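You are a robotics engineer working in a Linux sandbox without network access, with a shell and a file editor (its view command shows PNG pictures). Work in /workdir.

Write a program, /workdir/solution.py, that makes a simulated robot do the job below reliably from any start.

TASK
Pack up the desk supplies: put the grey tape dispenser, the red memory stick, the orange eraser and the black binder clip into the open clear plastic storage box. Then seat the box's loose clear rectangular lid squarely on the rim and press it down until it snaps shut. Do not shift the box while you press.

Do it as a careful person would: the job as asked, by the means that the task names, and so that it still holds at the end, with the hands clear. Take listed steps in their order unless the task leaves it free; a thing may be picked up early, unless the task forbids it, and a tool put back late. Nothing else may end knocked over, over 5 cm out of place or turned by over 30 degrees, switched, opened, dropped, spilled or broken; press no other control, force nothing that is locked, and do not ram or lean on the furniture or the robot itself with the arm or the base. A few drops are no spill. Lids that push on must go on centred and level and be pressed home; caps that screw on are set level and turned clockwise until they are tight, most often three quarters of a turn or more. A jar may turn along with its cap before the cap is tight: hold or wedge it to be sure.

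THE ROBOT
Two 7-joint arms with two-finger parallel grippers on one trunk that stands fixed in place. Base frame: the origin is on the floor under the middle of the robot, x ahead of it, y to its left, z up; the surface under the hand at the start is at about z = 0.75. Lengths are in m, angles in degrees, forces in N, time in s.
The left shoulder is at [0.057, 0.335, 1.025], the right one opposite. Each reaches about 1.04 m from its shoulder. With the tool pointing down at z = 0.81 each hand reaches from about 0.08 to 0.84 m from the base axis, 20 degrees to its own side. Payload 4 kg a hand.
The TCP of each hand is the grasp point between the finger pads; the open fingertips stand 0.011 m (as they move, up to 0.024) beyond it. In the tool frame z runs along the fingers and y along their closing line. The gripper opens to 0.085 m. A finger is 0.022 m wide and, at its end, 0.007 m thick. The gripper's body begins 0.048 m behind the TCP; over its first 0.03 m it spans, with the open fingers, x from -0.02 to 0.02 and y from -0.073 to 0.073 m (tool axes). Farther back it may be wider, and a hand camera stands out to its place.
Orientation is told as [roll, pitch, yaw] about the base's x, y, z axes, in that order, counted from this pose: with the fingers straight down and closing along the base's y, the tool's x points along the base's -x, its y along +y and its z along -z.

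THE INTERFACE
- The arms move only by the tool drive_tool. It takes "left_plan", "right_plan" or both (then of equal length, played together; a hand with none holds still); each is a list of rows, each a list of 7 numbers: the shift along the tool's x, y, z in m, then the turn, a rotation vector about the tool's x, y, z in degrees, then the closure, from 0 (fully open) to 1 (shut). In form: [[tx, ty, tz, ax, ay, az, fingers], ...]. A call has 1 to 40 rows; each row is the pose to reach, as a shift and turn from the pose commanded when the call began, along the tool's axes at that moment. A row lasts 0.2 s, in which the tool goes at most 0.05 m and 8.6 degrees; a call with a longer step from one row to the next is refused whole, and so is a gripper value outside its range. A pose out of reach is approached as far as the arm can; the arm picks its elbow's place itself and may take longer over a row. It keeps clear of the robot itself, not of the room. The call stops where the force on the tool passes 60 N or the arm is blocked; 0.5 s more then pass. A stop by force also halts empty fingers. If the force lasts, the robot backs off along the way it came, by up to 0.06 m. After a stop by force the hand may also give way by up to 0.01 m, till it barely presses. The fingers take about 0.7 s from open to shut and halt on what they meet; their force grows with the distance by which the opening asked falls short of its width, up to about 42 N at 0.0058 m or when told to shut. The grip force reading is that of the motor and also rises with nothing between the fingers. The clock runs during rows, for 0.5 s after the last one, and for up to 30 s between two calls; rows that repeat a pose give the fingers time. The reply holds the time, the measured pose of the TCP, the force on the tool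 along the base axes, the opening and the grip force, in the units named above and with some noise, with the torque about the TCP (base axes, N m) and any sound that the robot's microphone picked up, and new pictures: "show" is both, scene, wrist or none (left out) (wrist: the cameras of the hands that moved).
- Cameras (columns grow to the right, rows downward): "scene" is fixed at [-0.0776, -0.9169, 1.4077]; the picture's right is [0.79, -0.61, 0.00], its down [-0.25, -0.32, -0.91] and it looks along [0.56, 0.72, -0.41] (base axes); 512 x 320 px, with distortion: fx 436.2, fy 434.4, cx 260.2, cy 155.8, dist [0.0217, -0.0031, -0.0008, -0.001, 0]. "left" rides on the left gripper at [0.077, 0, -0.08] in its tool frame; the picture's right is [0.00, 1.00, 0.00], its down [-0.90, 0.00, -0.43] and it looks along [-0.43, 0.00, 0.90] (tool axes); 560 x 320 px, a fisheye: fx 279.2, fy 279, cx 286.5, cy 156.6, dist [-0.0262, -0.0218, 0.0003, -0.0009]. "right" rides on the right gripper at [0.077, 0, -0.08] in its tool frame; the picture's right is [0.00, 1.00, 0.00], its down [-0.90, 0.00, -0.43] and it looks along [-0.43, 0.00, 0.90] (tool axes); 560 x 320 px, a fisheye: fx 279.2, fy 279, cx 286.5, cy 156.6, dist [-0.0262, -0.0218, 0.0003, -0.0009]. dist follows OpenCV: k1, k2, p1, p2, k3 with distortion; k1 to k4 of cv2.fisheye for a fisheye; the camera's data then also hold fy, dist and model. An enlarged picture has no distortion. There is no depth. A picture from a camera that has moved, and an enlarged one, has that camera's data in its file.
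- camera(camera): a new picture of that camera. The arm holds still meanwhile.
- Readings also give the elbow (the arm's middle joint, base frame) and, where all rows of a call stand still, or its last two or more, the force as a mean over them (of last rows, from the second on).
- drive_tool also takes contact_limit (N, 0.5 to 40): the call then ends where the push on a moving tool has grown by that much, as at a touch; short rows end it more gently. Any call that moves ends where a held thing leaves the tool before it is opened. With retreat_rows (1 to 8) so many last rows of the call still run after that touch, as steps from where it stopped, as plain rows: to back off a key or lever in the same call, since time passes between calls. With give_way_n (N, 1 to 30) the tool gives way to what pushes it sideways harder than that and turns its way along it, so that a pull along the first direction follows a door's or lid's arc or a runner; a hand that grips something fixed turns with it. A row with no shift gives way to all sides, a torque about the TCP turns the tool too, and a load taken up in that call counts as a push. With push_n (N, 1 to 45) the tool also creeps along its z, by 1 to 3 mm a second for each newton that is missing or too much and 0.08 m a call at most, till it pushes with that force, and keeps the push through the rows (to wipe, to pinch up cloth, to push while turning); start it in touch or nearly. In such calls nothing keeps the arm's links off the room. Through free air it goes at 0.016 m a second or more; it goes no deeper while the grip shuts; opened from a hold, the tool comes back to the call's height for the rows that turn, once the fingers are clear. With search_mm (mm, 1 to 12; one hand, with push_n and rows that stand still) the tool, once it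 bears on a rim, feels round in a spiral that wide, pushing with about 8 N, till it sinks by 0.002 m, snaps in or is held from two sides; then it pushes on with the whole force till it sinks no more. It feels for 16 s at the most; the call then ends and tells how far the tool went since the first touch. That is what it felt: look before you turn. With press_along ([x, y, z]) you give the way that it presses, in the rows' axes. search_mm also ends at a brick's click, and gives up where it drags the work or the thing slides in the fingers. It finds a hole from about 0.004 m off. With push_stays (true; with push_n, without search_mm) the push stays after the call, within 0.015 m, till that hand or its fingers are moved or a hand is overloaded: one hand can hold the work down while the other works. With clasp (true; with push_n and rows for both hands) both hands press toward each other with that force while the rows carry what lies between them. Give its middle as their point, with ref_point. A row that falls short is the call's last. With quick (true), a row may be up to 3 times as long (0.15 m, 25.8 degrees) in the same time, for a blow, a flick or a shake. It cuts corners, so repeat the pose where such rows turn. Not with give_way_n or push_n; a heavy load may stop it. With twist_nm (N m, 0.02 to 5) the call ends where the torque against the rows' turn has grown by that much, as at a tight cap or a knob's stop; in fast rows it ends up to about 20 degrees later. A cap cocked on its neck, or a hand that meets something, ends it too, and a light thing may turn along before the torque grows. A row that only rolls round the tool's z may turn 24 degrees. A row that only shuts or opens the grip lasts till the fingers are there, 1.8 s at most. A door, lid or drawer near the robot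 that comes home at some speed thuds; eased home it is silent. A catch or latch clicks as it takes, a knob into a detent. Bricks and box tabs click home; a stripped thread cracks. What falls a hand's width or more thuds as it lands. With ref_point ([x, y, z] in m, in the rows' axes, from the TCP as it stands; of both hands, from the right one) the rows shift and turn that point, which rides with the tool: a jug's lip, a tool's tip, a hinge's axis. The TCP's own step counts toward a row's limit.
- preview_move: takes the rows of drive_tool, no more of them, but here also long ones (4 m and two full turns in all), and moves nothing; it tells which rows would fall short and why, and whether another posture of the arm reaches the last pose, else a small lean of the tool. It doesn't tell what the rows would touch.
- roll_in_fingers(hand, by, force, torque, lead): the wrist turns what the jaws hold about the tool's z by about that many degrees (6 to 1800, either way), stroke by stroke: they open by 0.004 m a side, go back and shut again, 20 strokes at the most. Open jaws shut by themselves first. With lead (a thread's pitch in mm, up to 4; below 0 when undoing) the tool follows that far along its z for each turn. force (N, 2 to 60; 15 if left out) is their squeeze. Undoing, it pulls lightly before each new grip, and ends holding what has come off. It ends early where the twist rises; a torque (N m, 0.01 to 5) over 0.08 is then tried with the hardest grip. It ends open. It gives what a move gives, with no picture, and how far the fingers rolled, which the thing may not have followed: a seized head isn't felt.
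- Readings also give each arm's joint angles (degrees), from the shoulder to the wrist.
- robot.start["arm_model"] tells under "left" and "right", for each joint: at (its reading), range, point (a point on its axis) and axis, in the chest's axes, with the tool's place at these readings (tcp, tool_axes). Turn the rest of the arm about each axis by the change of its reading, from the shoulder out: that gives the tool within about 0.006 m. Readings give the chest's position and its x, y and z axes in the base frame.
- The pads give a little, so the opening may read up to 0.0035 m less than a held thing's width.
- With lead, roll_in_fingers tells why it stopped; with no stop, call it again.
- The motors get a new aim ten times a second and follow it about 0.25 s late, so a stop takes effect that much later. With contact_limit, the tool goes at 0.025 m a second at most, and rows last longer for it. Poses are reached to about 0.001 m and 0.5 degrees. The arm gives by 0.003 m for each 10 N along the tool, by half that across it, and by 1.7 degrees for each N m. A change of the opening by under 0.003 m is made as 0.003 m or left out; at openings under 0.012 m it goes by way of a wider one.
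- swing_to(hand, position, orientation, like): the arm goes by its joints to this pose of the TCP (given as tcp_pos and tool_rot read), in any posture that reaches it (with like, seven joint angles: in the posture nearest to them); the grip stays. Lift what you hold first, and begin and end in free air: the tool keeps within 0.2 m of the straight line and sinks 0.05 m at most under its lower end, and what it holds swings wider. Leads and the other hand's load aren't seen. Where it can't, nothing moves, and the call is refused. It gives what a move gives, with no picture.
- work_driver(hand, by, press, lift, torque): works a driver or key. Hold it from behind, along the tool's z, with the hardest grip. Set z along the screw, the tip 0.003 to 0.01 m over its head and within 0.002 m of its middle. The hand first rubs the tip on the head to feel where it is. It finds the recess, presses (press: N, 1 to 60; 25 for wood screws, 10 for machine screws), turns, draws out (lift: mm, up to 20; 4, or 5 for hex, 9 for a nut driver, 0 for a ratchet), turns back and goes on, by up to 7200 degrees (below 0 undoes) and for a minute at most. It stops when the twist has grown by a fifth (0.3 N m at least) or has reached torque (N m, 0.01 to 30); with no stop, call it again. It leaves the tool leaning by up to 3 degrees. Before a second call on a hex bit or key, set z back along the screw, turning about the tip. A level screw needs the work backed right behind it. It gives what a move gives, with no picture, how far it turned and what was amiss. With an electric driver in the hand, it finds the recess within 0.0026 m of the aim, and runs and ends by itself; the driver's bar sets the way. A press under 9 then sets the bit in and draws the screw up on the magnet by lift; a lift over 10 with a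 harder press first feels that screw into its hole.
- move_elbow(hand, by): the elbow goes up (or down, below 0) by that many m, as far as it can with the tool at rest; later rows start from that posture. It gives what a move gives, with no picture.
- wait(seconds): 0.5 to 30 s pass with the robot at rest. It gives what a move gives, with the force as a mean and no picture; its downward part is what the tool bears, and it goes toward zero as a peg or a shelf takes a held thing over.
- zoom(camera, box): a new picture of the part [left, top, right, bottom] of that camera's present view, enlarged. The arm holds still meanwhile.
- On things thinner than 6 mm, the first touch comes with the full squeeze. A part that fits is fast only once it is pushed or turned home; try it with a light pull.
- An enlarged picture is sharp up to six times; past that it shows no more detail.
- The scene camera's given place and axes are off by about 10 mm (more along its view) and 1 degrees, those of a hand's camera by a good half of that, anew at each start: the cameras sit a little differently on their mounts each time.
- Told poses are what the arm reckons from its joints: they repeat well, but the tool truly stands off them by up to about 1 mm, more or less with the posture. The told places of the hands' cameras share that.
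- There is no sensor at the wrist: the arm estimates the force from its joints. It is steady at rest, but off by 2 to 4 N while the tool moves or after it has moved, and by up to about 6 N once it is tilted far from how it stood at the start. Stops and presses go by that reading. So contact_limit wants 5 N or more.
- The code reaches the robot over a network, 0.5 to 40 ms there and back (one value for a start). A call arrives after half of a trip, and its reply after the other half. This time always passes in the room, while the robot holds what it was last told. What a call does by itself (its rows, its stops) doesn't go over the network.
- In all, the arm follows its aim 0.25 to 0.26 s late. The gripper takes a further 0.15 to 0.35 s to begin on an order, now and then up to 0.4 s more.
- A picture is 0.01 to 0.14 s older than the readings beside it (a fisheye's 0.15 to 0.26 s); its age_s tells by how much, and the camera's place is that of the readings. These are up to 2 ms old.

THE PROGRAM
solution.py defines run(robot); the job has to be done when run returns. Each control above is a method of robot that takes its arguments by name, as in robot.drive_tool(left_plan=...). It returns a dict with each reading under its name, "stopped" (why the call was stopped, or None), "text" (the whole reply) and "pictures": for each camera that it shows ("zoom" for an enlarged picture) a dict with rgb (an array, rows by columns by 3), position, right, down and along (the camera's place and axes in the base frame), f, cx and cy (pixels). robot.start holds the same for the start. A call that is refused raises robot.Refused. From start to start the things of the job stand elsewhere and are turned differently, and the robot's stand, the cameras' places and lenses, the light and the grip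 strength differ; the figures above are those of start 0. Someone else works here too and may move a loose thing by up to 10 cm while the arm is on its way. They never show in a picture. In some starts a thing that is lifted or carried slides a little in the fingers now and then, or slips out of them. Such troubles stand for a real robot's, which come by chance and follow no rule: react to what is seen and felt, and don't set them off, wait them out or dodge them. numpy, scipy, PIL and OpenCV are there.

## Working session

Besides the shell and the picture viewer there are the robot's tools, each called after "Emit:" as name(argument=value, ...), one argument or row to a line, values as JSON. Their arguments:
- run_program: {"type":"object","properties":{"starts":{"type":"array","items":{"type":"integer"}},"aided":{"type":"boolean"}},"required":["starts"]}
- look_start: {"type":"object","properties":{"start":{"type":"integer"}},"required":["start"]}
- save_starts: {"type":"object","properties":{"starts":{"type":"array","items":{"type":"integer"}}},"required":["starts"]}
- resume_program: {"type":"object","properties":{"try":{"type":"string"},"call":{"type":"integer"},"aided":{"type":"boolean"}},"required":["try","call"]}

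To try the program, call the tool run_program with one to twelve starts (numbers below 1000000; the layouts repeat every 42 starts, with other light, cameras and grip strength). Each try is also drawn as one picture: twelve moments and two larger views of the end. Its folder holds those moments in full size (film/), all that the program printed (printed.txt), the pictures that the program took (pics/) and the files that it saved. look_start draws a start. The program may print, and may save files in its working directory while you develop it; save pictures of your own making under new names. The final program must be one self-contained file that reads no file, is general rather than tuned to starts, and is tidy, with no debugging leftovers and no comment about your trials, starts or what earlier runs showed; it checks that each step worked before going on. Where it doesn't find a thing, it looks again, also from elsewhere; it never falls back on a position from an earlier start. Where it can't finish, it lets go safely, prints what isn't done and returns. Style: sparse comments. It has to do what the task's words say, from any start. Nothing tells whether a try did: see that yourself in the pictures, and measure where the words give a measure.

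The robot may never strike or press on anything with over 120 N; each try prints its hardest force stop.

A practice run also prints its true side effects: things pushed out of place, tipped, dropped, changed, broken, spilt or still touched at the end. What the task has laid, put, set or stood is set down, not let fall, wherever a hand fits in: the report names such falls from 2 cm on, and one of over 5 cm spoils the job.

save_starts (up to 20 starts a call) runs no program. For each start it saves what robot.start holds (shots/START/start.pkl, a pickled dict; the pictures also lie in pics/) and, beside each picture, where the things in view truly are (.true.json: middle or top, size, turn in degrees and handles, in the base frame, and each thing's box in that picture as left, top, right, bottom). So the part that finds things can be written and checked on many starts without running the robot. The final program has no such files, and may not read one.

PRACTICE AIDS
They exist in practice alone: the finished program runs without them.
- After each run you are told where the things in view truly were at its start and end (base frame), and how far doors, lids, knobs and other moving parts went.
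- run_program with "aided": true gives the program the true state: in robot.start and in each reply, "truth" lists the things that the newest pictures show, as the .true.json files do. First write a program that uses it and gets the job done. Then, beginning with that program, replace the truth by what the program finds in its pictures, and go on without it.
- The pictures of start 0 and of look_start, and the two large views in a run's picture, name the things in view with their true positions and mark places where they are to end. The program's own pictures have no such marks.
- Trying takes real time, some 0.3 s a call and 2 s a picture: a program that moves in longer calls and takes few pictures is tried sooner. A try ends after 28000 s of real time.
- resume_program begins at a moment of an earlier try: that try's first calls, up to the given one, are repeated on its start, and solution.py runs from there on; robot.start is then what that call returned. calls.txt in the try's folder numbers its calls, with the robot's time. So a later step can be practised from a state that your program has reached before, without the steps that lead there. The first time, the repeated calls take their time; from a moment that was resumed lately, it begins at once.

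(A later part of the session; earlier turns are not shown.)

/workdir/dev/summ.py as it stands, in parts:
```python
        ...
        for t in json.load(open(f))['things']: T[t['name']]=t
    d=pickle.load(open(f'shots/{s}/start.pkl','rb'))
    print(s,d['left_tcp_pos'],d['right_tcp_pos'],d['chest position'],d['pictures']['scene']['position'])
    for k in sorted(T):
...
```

View /workdir/viz/m0.png

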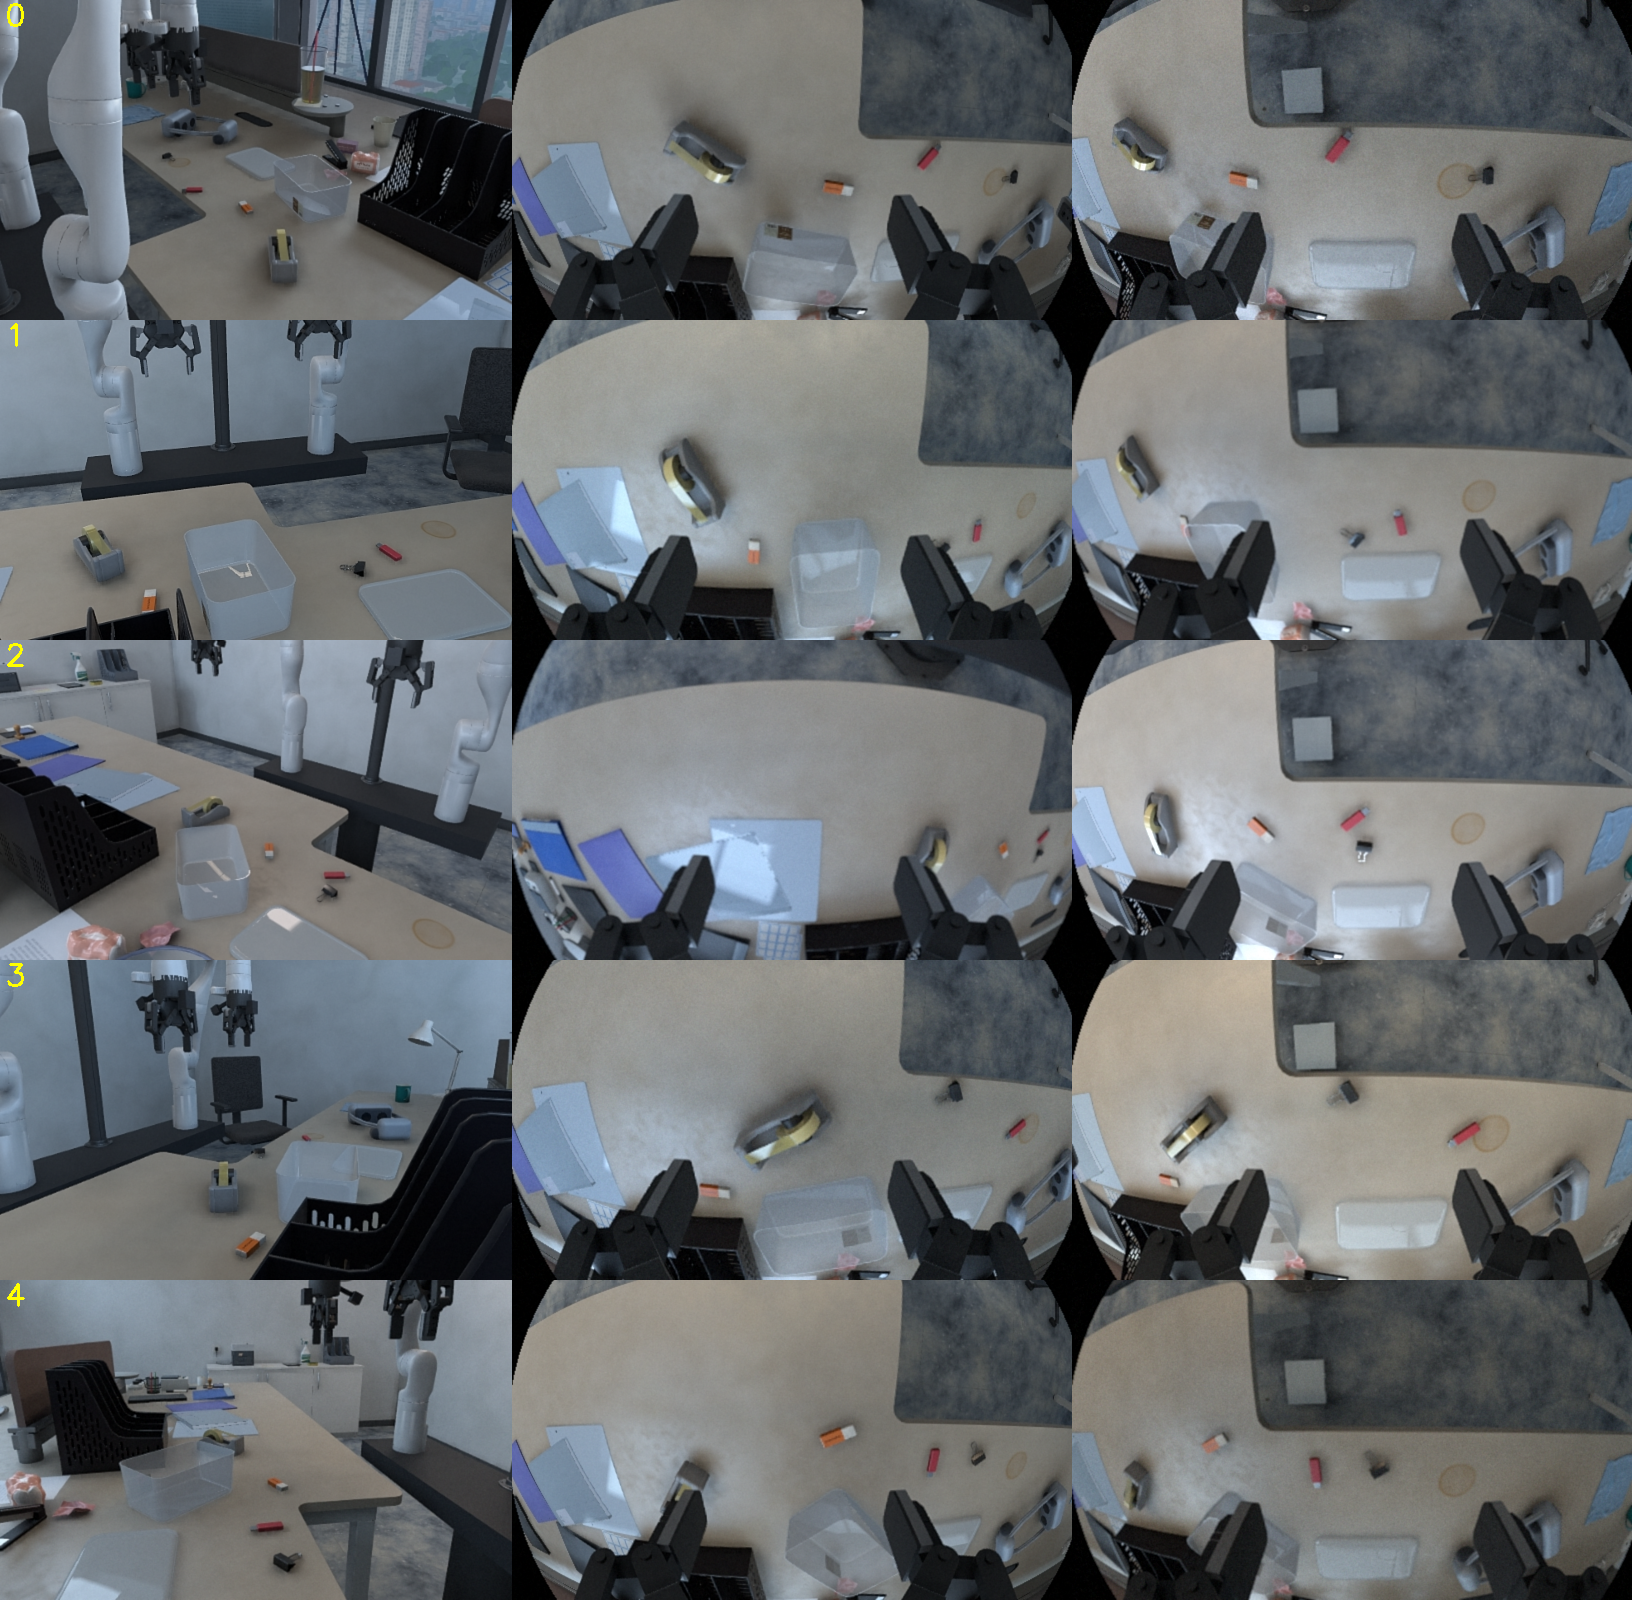

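View /workdir/viz/m5.png

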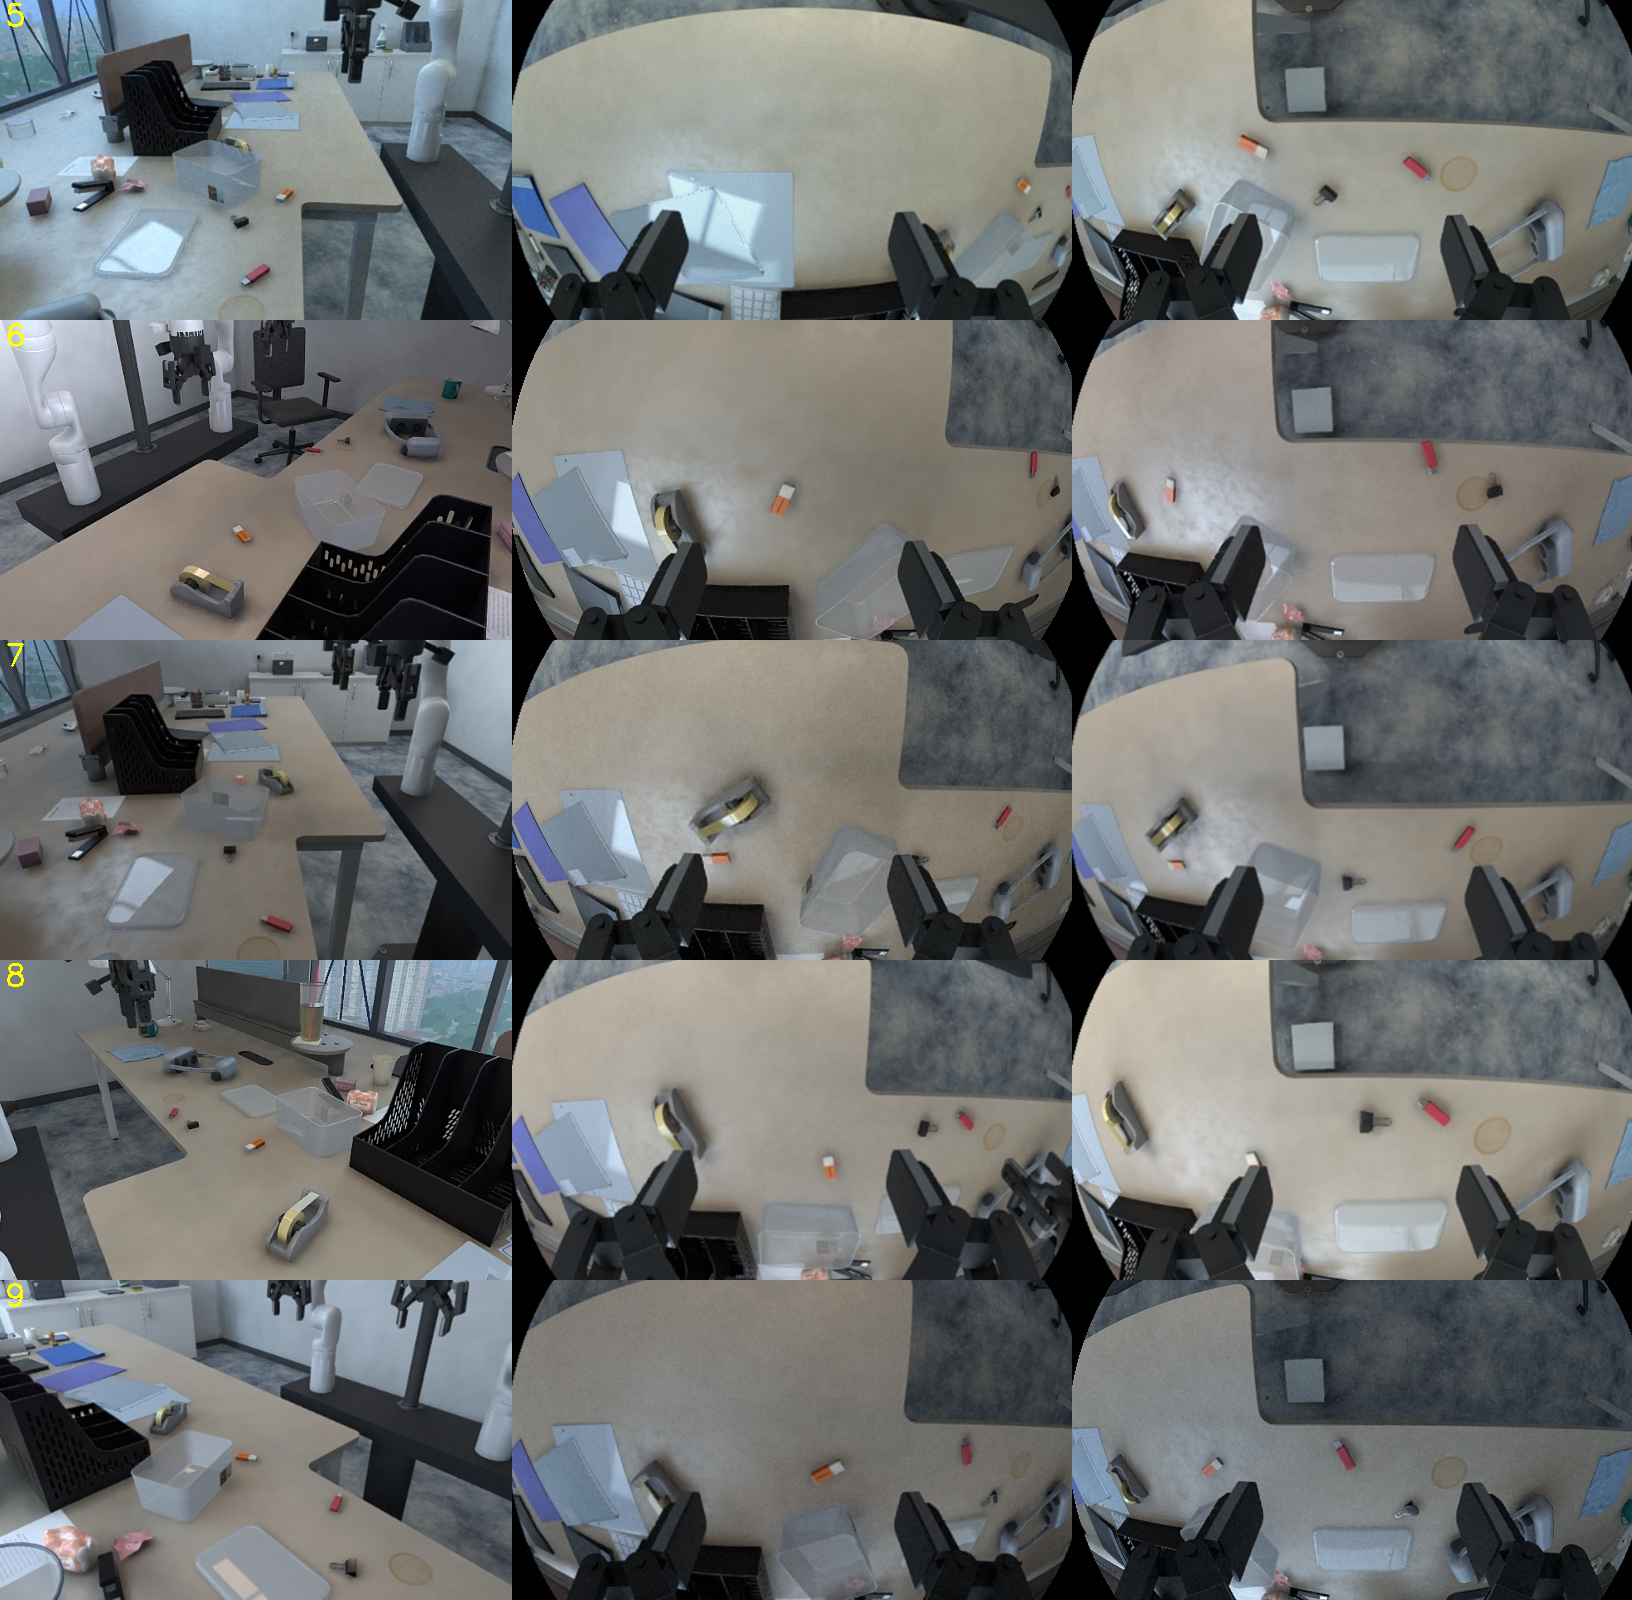

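```bash
cd /workdir; cat > dev/cam.py <<'E'
import numpy as np, cv2, json, pickle
def project(p, P):
    P=np.asarray(P,float); d=P-np.asarray(p['position'])
    x=d@np.asarray(p['right']); y=d@np.asarray(p['down']); z=d@np.asarray(p['along'])
    m=p.get('model'); k=p.get('dist'); fy=p.get('fy',p['f'])
    if m=='fisheye':
        r=np.hypot(x,y)+1e-12; t=np.arctan2(r,z); t2=t*t
        td=t*(1+t2*(k[0]+t2*(k[1]+t2*(k[2]+t2*k[3]))))
        u=x/r*td; v=y/r*td
    else:
        u=x/z; v=y/z
        if k is not None and m=='radial':
            r2=u*u+v*v; g=1+r2*(k[0]+r2*(k[1]+r2*k[4]))
            u,v=u*g+2*k[2]*u*v+k[3]*(r2+2*u*u), v*g+k[2]*(r2+2*v*v)+2*k[3]*u*v
    return np.stack([p['f']*u+p['cx'],fy*v+p['cy']],-1)
def ortho(p,x0,x1,y0,y1,z,res):
    X,Y=np.meshgrid(np.arange(x1,x0,-res),np.arange(y1,y0,-res),indexing='ij')
    uv=project(p,np.stack([X,Y,np.full_like(X,z)],-1)).astype(np.float32)
    return cv2.remap(p['rgb'],uv[...,0],uv[...,1],cv2.INTER_CUBIC)
def load(path):
    p=json.load(open(path.replace('.png','.json'))); p['rgb']=cv2.imread(path)[...,::-1].copy(); return p
def grid(im,x0,x1,y0,y1,res,step=0.1):
    im=im.copy()
    for x in np.arange(np.ceil(x0/step)*step,x1,step):
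        r=int((x1-x)/res); cv2.line(im,(0,r),(im.shape[1],r),(0,255,0),1); cv2.putText(im,f'{x:.2f}',(0,r-2),0,.4,(255,255,0))
    for y in np.arange(np.ceil(y0/step)*step,y1,step):
        c=int((y1-y)/res); cv2.line(im,(c,0),(c,im.shape[0]),(0,255,0),1); cv2.putText(im,f'{y:.2f}',(c,12),0,.4,(255,255,0))
    return im
E
cat > dev/o1.py <<'E'
import sys; sys.path.insert(0,'dev')
from cam import *
ims=[]
for s in range(30):
    d=pickle.load(open(f'shots/{s}/start.pkl','rb'))
    a=(0.4,1.1,-0.1,0.6)
    im=grid(ortho(d['pictures']['left'],*a,0.75,0.0025),*a,0.0025)[:280,:280]
    cv2.putText(im,str(s),(100,270),0,.7,(255,255,0),2)
    ims.append(im)
cv2.imwrite('viz/a.png',np.vstack([np.hstack(ims[i:i+6]) for i in range(0,30,6)])[...,::-1])
E
python3 dev/o1.py
```

```text
(no output)
```

View /workdir/viz/a.png

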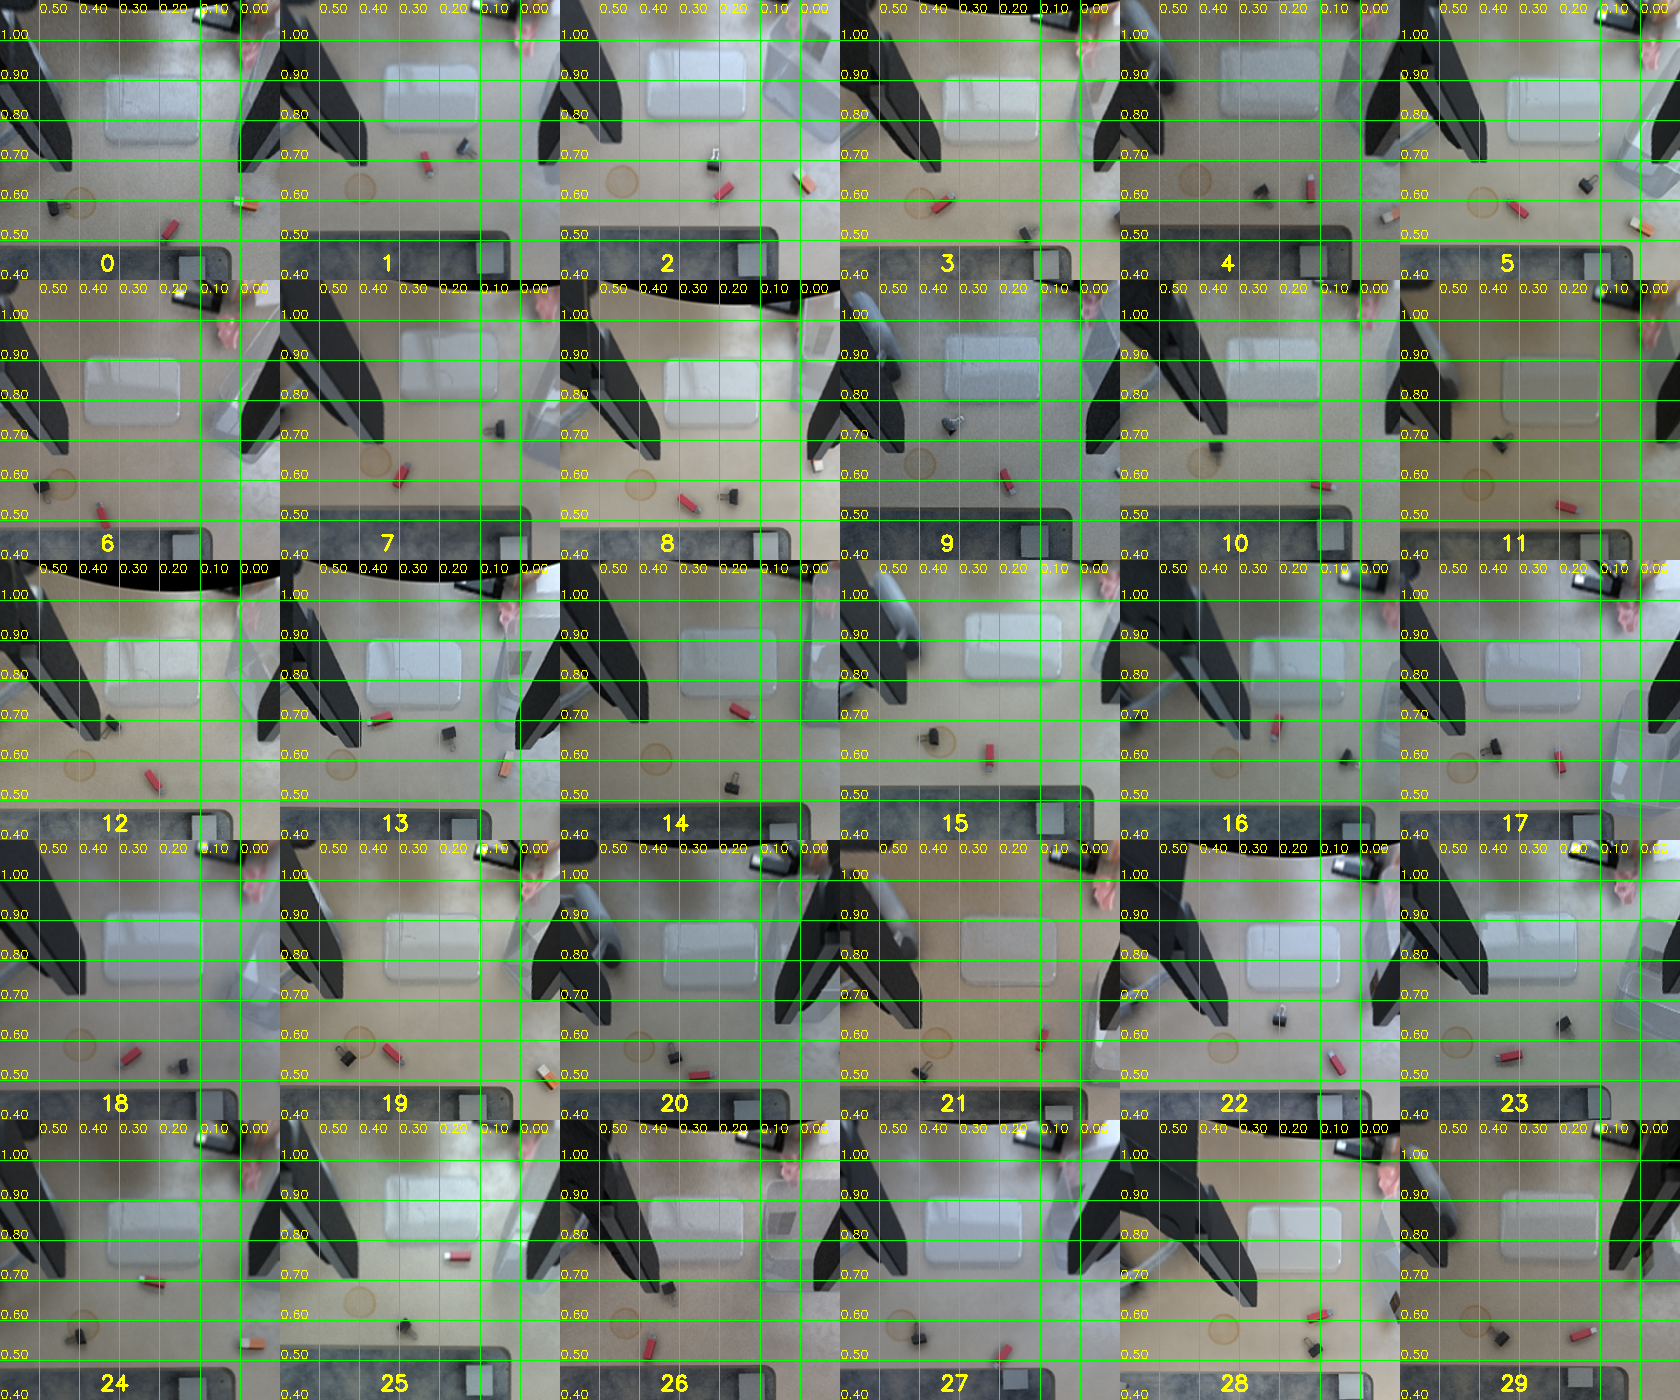

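```bash
cd /workdir; cat > dev/lib.py <<'E'
import numpy as np, cv2, pickle
from scipy.spatial.transform import Rotation as Rot
R0=np.diag([-1.,1.,-1.])
def rot(rpy): return Rot.from_euler('xyz',rpy,degrees=True).as_matrix()@R0
def rpy(R): return Rot.from_matrix(R@R0).as_euler('xyz',degrees=True)
class Bot:
    def __init__(s,robot):
        s.r=robot; s.last=robot.start; s.g={'left':0.,'right':0.}
        s.cmd={h:s.pose(h) for h in s.g}
    def pose(s,h): return np.array(s.last[h+'_tcp_pos']),rot(s.last[h+'_tool_rot'])
    def rows(s,h,p,R,g=None,step=0.045,astep=8,n=None):
        p0,Ra=s.cmd[h]
        d=Ra.T@(np.array(p)-p0); w=Rot.from_matrix(Ra.T@R).as_rotvec(degrees=True)
        n=n or max(1,int(np.ceil(max(np.linalg.norm(d)/step,np.linalg.norm(w)/astep))))
        return [[*map(float,d*i/n),*map(float,w*i/n),s.g[h] if g is None else g] for i in range(1,n+1)]
    def go(s,h,p,R,g=None,step=0.045,astep=8,hold=0,**k):
        if g is not None: s.g[h]=g
        rows=s.rows(h,p,R,None,step,astep); rows+= [rows[-1]]*hold
        s.last=s.r.drive_tool(**{h+'_plan':rows},**k)
        s.cmd[h]=(np.array(p,float),R)
        q,Q=s.pose(h)
        if s.last['stopped'] or np.linalg.norm(q-p)>0.004: s.cmd[h]=(q,Q)
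        print(h,np.round(p,4),np.round(rpy(R),1),'->',q,s.last[h+'_tool_rot'],s.last[h+'_ft_force'],s.last[h+'_width'],s.last['stopped'])
        return s.last
E
cat dev/lib.py > solution.py; cat >> solution.py <<'E'
def run(robot):
    b=Bot(robot)
    r=b.go('left',[0.78,0.22,0.98],rot([0,0,0]),show='wrist')
    print(r['text'])
    r=b.go('left',[0.72,0.22,0.85],rot([0,0,0]),show='wrist')
    z=robot.zoom(camera='left',box=[180,60,380,260]); print(z['text'],{k:v for k,v in z['pictures']['zoom'].items() if k!='rgb'})
    r=b.go('left',[0.66,0.22,0.80],rot([0,-35,0]),show='wrist')
    z=robot.zoom(camera='left',box=[80,60,280,260])
    r=b.go('left',[0.70,0.32,0.79],rot([0,-35,0]),show='wrist')
    z=robot.zoom(camera='left',box=[180,60,380,260])
    z=robot.zoom(camera='scene',box=[220,130,310,190])
    z=robot.zoom(camera='scene',box=[260,145,370,230])
    z=robot.zoom(camera='scene',box=[245,225,325,290])
    b.go('left',[0.55,0.32,1.0],rot([0,0,0]),show='wrist')
    b.go('right',[0.74,-0.09,1.05],rot([0,0,0]),show='wrist')
    b.go('right',[0.74,-0.09,0.93],rot([0,0,0]),show='wrist')
    b.go('right',[0.60,-0.09,0.90],rot([0,-20,0]),show='wrist')
    b.go('right',[0.50,-0.267,0.92],rot([0,0,0]),show='wrist')
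    b.go('right',[0.58,-0.01,0.86],rot([0,0,0]),show='wrist')
    b.go('left',[0.578,0.447,0.82],rot([0,0,0]),show='wrist')
    z=robot.zoom(camera='left',box=[220,70,360,210])
E
```

```text
(no output)
```

Emit:
run_program(
  starts=[0],
  aided=true,
)

```text
start 0: the program ran to its end; ended at 27 s after 18 calls; force stops 0; side effects: none; picture: runs/004_start0/film.png
truly, at the start (base frame, m): tape dispenser middle [0.507, -0.267, 0.786], turned 55.0 degrees; storage box middle [0.768, -0.091, 0.801], turned -104.0 degrees; memory stick middle [0.518, 0.179, 0.755], turned 144.0 degrees; eraser middle [0.588, -0.011, 0.756], turned 78.0 degrees; binder clip middle [0.578, 0.447, 0.758], turned -168.0 degrees
truly, at the end (base frame, m): tape dispenser middle [0.507, -0.267, 0.786], turned 55.0 degrees; storage box middle [0.768, -0.091, 0.801], turned -104.0 degrees; memory stick middle [0.518, 0.179, 0.755], turned 144.0 degrees; eraser middle [0.588, -0.011, 0.756], turned 78.0 degrees; binder clip middle [0.578, 0.447, 0.758], turned -168.0 degrees; display headset middle [0.795, 0.584, 0.792], turned -60.0 degrees; box lid middle [0.82, 0.22, 0.755], turned -90.0 degrees; torn wrapper middle [0.966, -0.015, 0.757], its own corners [[0.928, -0.04, 0.751], [0.995, -0.04, 0.767], [1.004, 0.01, 0.753], [0.935, 0.013, 0.77]], 89% lying open
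truly, parts that move: stapler arm turns from -22 (shut) to 0 (open) degrees: -22 at the start, -22 to -22 on the way, -22 at the end
left [0.78 0.22 0.98] [0. 0. 0.] -> [0.7311 0.2193 0.9961] [-0.2, -0.1, 0.0] [0.5, 0.4, -0.1] 0.0851 None
t: 2.7
left_tcp_pos: [0.7311, 0.2193, 0.9961]
left_tool_rot: [-0.2, -0.1, 0.0]
left_ft_force: [0.5, 0.4, -0.1]
left_moment: [-0.12, 0.2, 0.03]
left_width: 0.0851
left_grasp_force: 0.1
left_joint angles: [8.7, 67.4, -42.0, 2.5, 41.2, 110.6, 169.5]
left_elbow: [0.4428, 0.278, 1.1901]
left hand out of reach, approached as far as the arm can: row 8 (row 8: joint 4 at its end (1 is at the shoulder); short by 0.008 m and 0.0 degrees)
right_tcp_pos: [0.3647, -0.0914, 1.1497]
right_tool_rot: [0.0, 0.0, -0.1]
right_ft_force: [-1.0, -0.1, -0.5]
right_moment: [0.06, -0.02, 0.05]
right_width: 0.0851
right_grasp_force: 0.1
right_joint angles: [37.2, 10.1, -0.8, 76.3, 0.1, 93.7, 141.9]
right_elbow: [0.1221, -0.29, 1.4391]
left joints allow a turn about the tool's z of: [0.0, -340.0]
chest position: [0.0001, -0.0, 1.0249]
chest axes: [[1.0, 0.0, 0.0], [0.0, 1.0, 0.0], [0.0, 0.0, 1.0]]
left [0.72 0.22 0.85] [0. 0. 0.] -> [0.7206 0.2201 0.8518] [0.0, -0.2, 0.0] [-0.3, -0.7, 0.1] 0.0851 None
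2.51 times; it has an f, cx and cy of its own {'position': array([0.643 , 0.2199, 0.9312]), 'right': array([-0.0025,  1.    , -0.0011]), 'down': array([0.9017, 0.0027, 0.4325]), 'along': array([ 4.325e-01,  1.000e-04, -9.017e-01]), 'f': 701.1, 'cx': 300.0, 'cy': 269.2, 'age_s': 0.206}
left [0.66 0.22 0.8 ] [  0. -35.   0.] -> [0.6603 0.2198 0.8006] [0.1, -35.1, 0.0] [0.3, -1.8, -0.1] 0.0851 None
left [0.7  0.32 0.79] [  0. -35.   0.] -> [0.7008 0.3203 0.7899] [0.1, -35.2, -0.1] [-0.1, -0.3, -1.0] 0.0851 None
left [0.55 0.32 1.  ] [0. 0. 0.] -> [0.5499 0.32   0.9995] [0.0, -0.1, -0.1] [0.0, 0.5, 0.9] 0.0851 None
right [ 0.74 -0.09  1.05] [0. 0. 0.] -> [ 0.6583 -0.0907  1.071 ] [0.0, -0.3, 0.0] [-0.7, 0.1, 1.4] 0.0851 None
right [ 0.74 -0.09  0.93] [0. 0. 0.] -> [ 0.697  -0.0904  0.9985] [0.3, -0.4, 0.0] [0.4, -0.1, 0.6] 0.0851 None
right [ 0.6  -0.09  0.9 ] [  0. -20.   0.] -> [ 0.5997 -0.0907  0.9008] [0.0, -20.1, -0.3] [0.1, -0.9, 0.7] 0.0851 None
right [ 0.5   -0.267  0.92 ] [0. 0. 0.] -> [ 0.5    -0.2667  0.921 ] [0.2, -0.5, 0.1] [-0.2, -0.8, 1.0] 0.0851 None
right [ 0.58 -0.01  0.86] [0. 0. 0.] -> [ 0.5804 -0.0111  0.8603] [-0.4, 0.1, -0.2] [2.2, -0.6, 0.8] 0.0851 None
left [0.578 0.447 0.82 ] [0. 0. 0.] -> [0.5788 0.446  0.821 ] [0.0, -0.1, -0.1] [-0.6, 0.6, -2.0] 0.0851 None
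```

```bash
cd /workdir; ls runs/004_start0 runs/004_start0/*/; cat runs/004_start0/calls.txt | cut -c1-200; cat > dev/tile.py <<'E'
import sys,cv2,numpy as np
def tile(fs,cols,out,w=560,h=None):
    ims=[]
    for f in fs:
        im=cv2.imread(f) if isinstance(f,str) else f
        hh=h or 320
        s=min(w/im.shape[1],hh/im.shape[0]); im=cv2.resize(im,None,fx=s,fy=s,interpolation=cv2.INTER_CUBIC if s>=1 else cv2.INTER_AREA)
        c=np.zeros((hh,w,3),np.uint8); c[:im.shape[0],:im.shape[1]]=im[:hh,:w]
        if isinstance(f,str): cv2.putText(c,f.split('/')[-1][:-4],(3,15),0,.5,(0,255,255),1)
        ims.append(c)
    while len(ims)%cols: ims.append(np.zeros_like(ims[0]))
    cv2.imwrite(out,np.vstack([np.hstack(ims[i:i+cols]) for i in range(0,len(ims),cols)]))
if __name__=='__main__':
    tile(sys.argv[5:],int(sys.argv[2]),sys.argv[1],int(sys.argv[3]),int(sys.argv[4]))
E
python3 dev/tile.py viz/a.png 3 560 320 $(ls runs/004_start0/pics/*{left,right}.png | grep -v /000_ | grep -v zoom); python3 dev/tile.py viz/b.png 3 560 480 runs/004_start0/pics/*zoom*.png
```

```text
runs/004_start0:
calls.txt
film
film.png
pics
printed.txt
solution.py

runs/004_start0/film/:
00_0s.png
01_0s.png
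02_7s.png
03_7s.png
04_12s.png
05_12s.png
06_19s.png
07_19s.png
08_25s.png
09_25s.png
10_27s.png
11_27s.png

runs/004_start0/pics/:
000_left.json
000_left.png
000_right.json
000_right.png
000_scene.json
000_scene.png
001_left.json
001_left.png
002_left.json
002_left.png
003_zoom.json
003_zoom.png
004_left.json
004_left.png
006_zoom.json
006_zoom.png
007_left.json
007_left.png
008_zoom.json
008_zoom.png
009_zoom.json
009_zoom.png
010_zoom.json
010_zoom.png
011_zoom.json
011_zoom.png
012_left.json
012_left.png
014_right.json
014_right.png
015_right.json
015_right.png
017_right.json
017_right.png
018_right.json
018_right.png
019_right.json
019_right.png
021_left.json
021_left.png
022_zoom.json
022_zoom.png
1 2.7 s drive_tool
2 4.4 s drive_tool
3 4.4 s zoom
4 7.0 s drive_tool
5 7.0 s zoom
6 8.1 s drive_tool
7 8.1 s zoom
8 8.2 s zoom
9 8.2 s zoom
10 8.2 s zoom
11 12.0 s drive_tool
12 15.9 s drive_tool
13 19.2 s drive_tool
14 21.6 s drive_tool
15 23.1 s drive_tool
16 25.1 s drive_tool
17 27.4 s drive_tool
18 27.4 s zoom
```

View /workdir/viz/a.png

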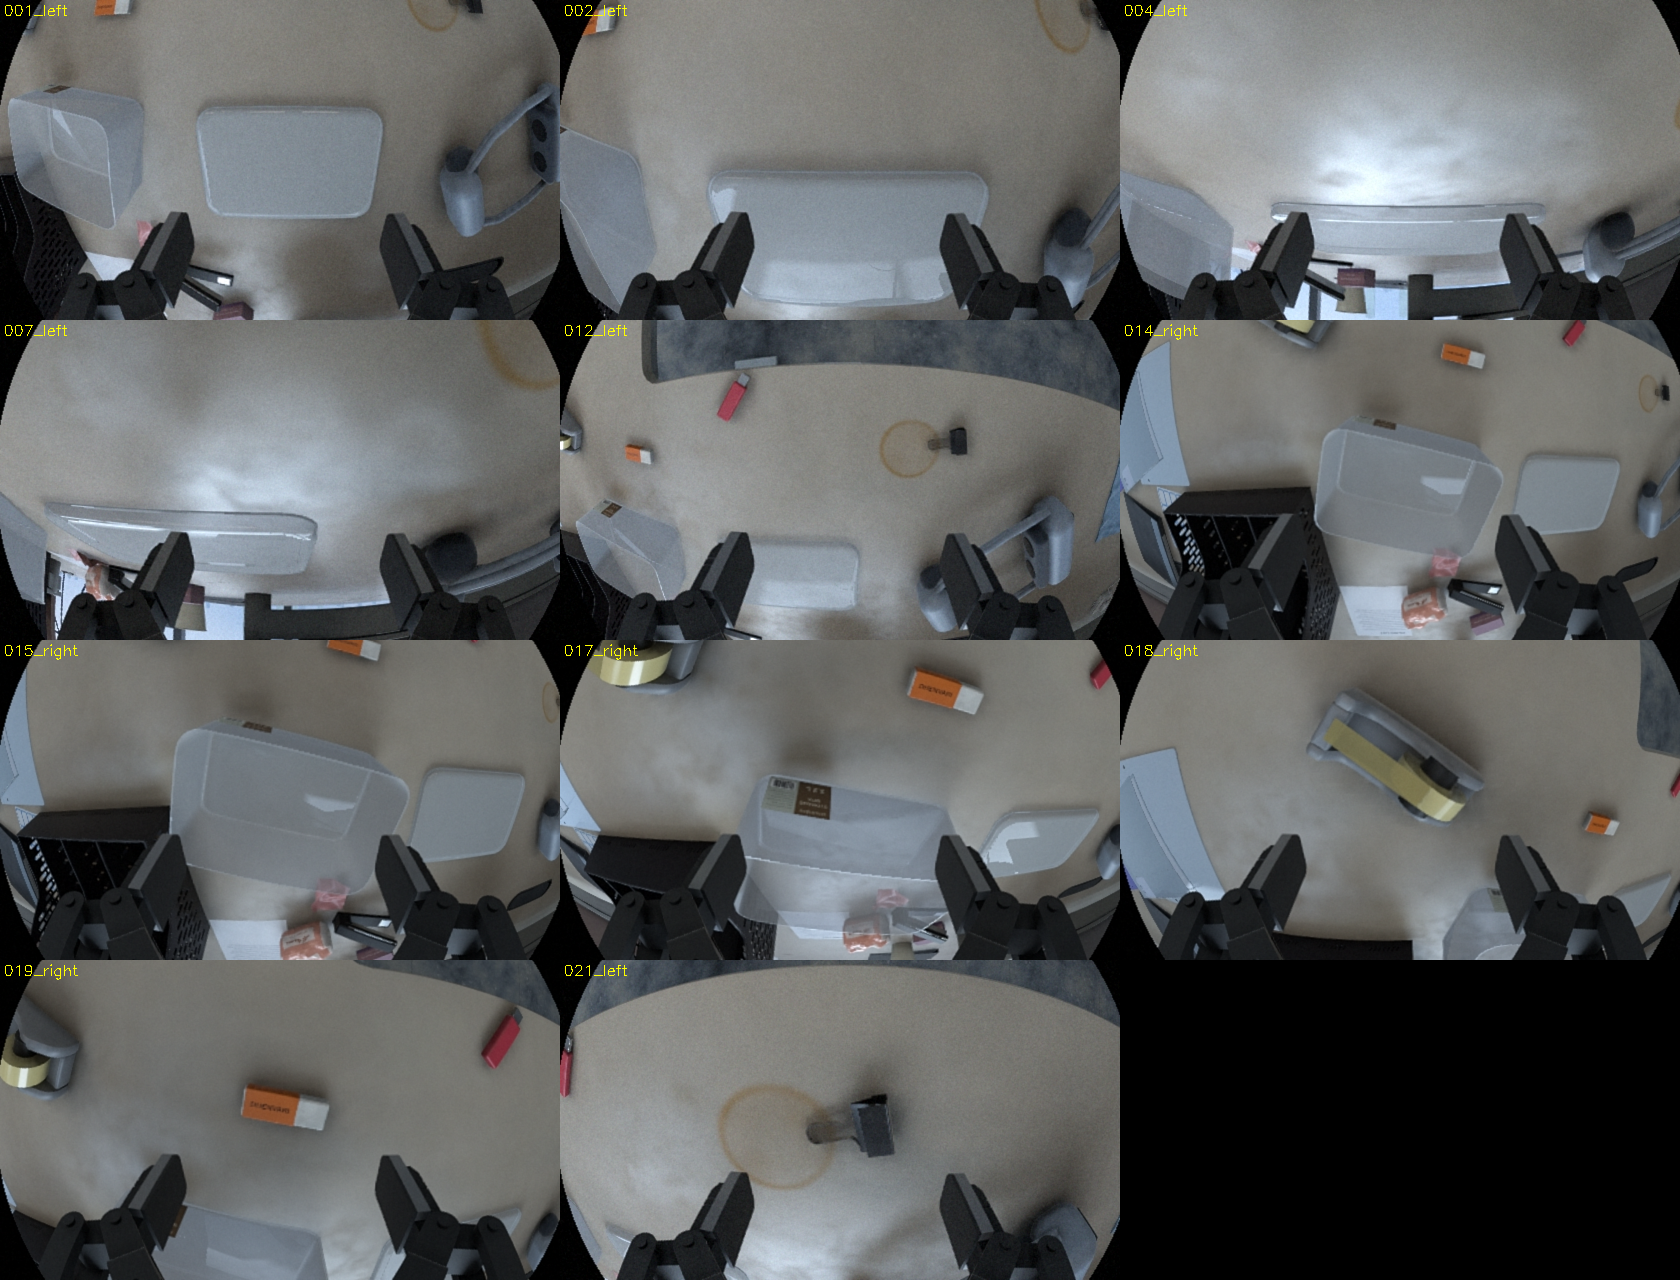

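View /workdir/viz/b.png

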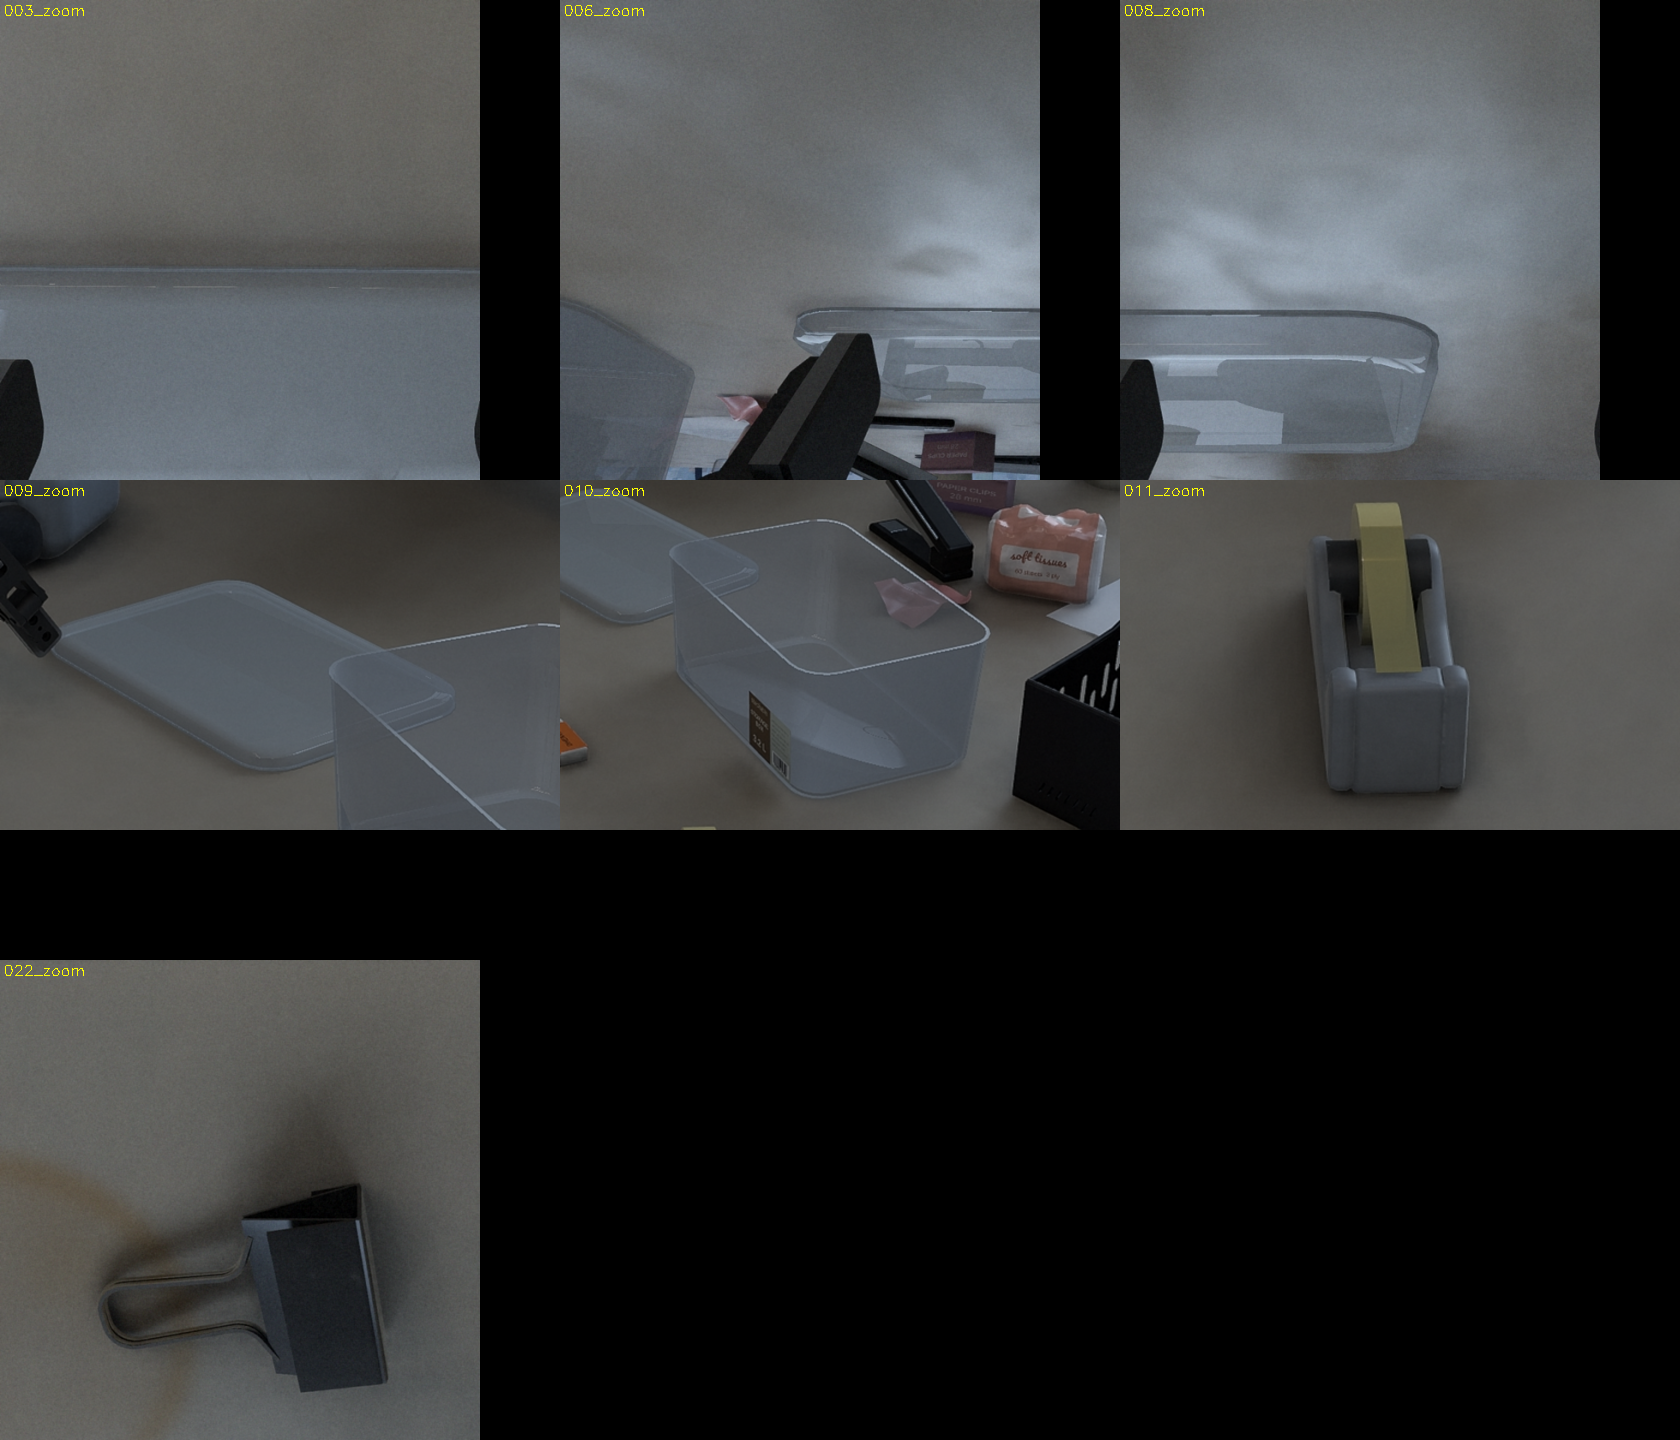

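```bash
cd /workdir; cat dev/lib.py > solution.py; cat >> solution.py <<'E'
def run(robot):
    b=Bot(robot)
    D=rot([0,0,0])
    r=b.go('left',[0.70,0.22,0.90],D,g=1,show='wrist')
    for t in r.get('truth',{}) if isinstance(r.get('truth'),list) else [r.get('truth')]: print(t)
    def probe(x,y,R=D):
        b.go('left',[x,y,0.795],R)
        r=b.go('left',[x,y,0.768],R,step=0.001,contact_limit=6)
        r=robot.wait(seconds=0.5); b.last=r
        print('PROBE',x,y,r['left_tcp_pos'],r['left_ft_force'],r['left_tool_rot'], 'z0=',r['left_tcp_pos'][2])
        b.cmd['left']=(b.pose('left')[0],R)
        b.go('left',[x,y,0.795],R)
    probe(0.70,0.22); probe(0.735,0.22); probe(0.75,0.22); probe(0.77,0.22)
    b.go('left',[0.70,0.22,0.83],D,g=0)
    b.go('left',[0.70,0.22,0.83],D,g=0,hold=4)
    b.go('left',[0.70,0.22,0.78],D)
    r=b.go('left',[0.70,0.22,0.755],D,step=0.001,contact_limit=6); print(r['text'])
    b.go('left',[0.65,0.22,0.95],D)
    # look at the right hand from the left one
    b.go('right',[0.50,-0.20,1.0],D)
    r=b.go('left',[0.5,0.15,1.05],rot([-60,0,0]),show='wrist')
    z=robot.zoom(camera='left',box=[100,0,460,300])
    for g,yaw in((0,90),(0.77,90),(0.77,0),(0.77,45)):
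        b.go('right',[0.50,-0.20,1.0],rot([0,0,yaw]),g=g,hold=4)
        z=robot.zoom(camera='left',box=[100,0,460,300])
        z=robot.zoom(camera='scene',box=[200,0,380,180])
E
```

```text
(no output)
```

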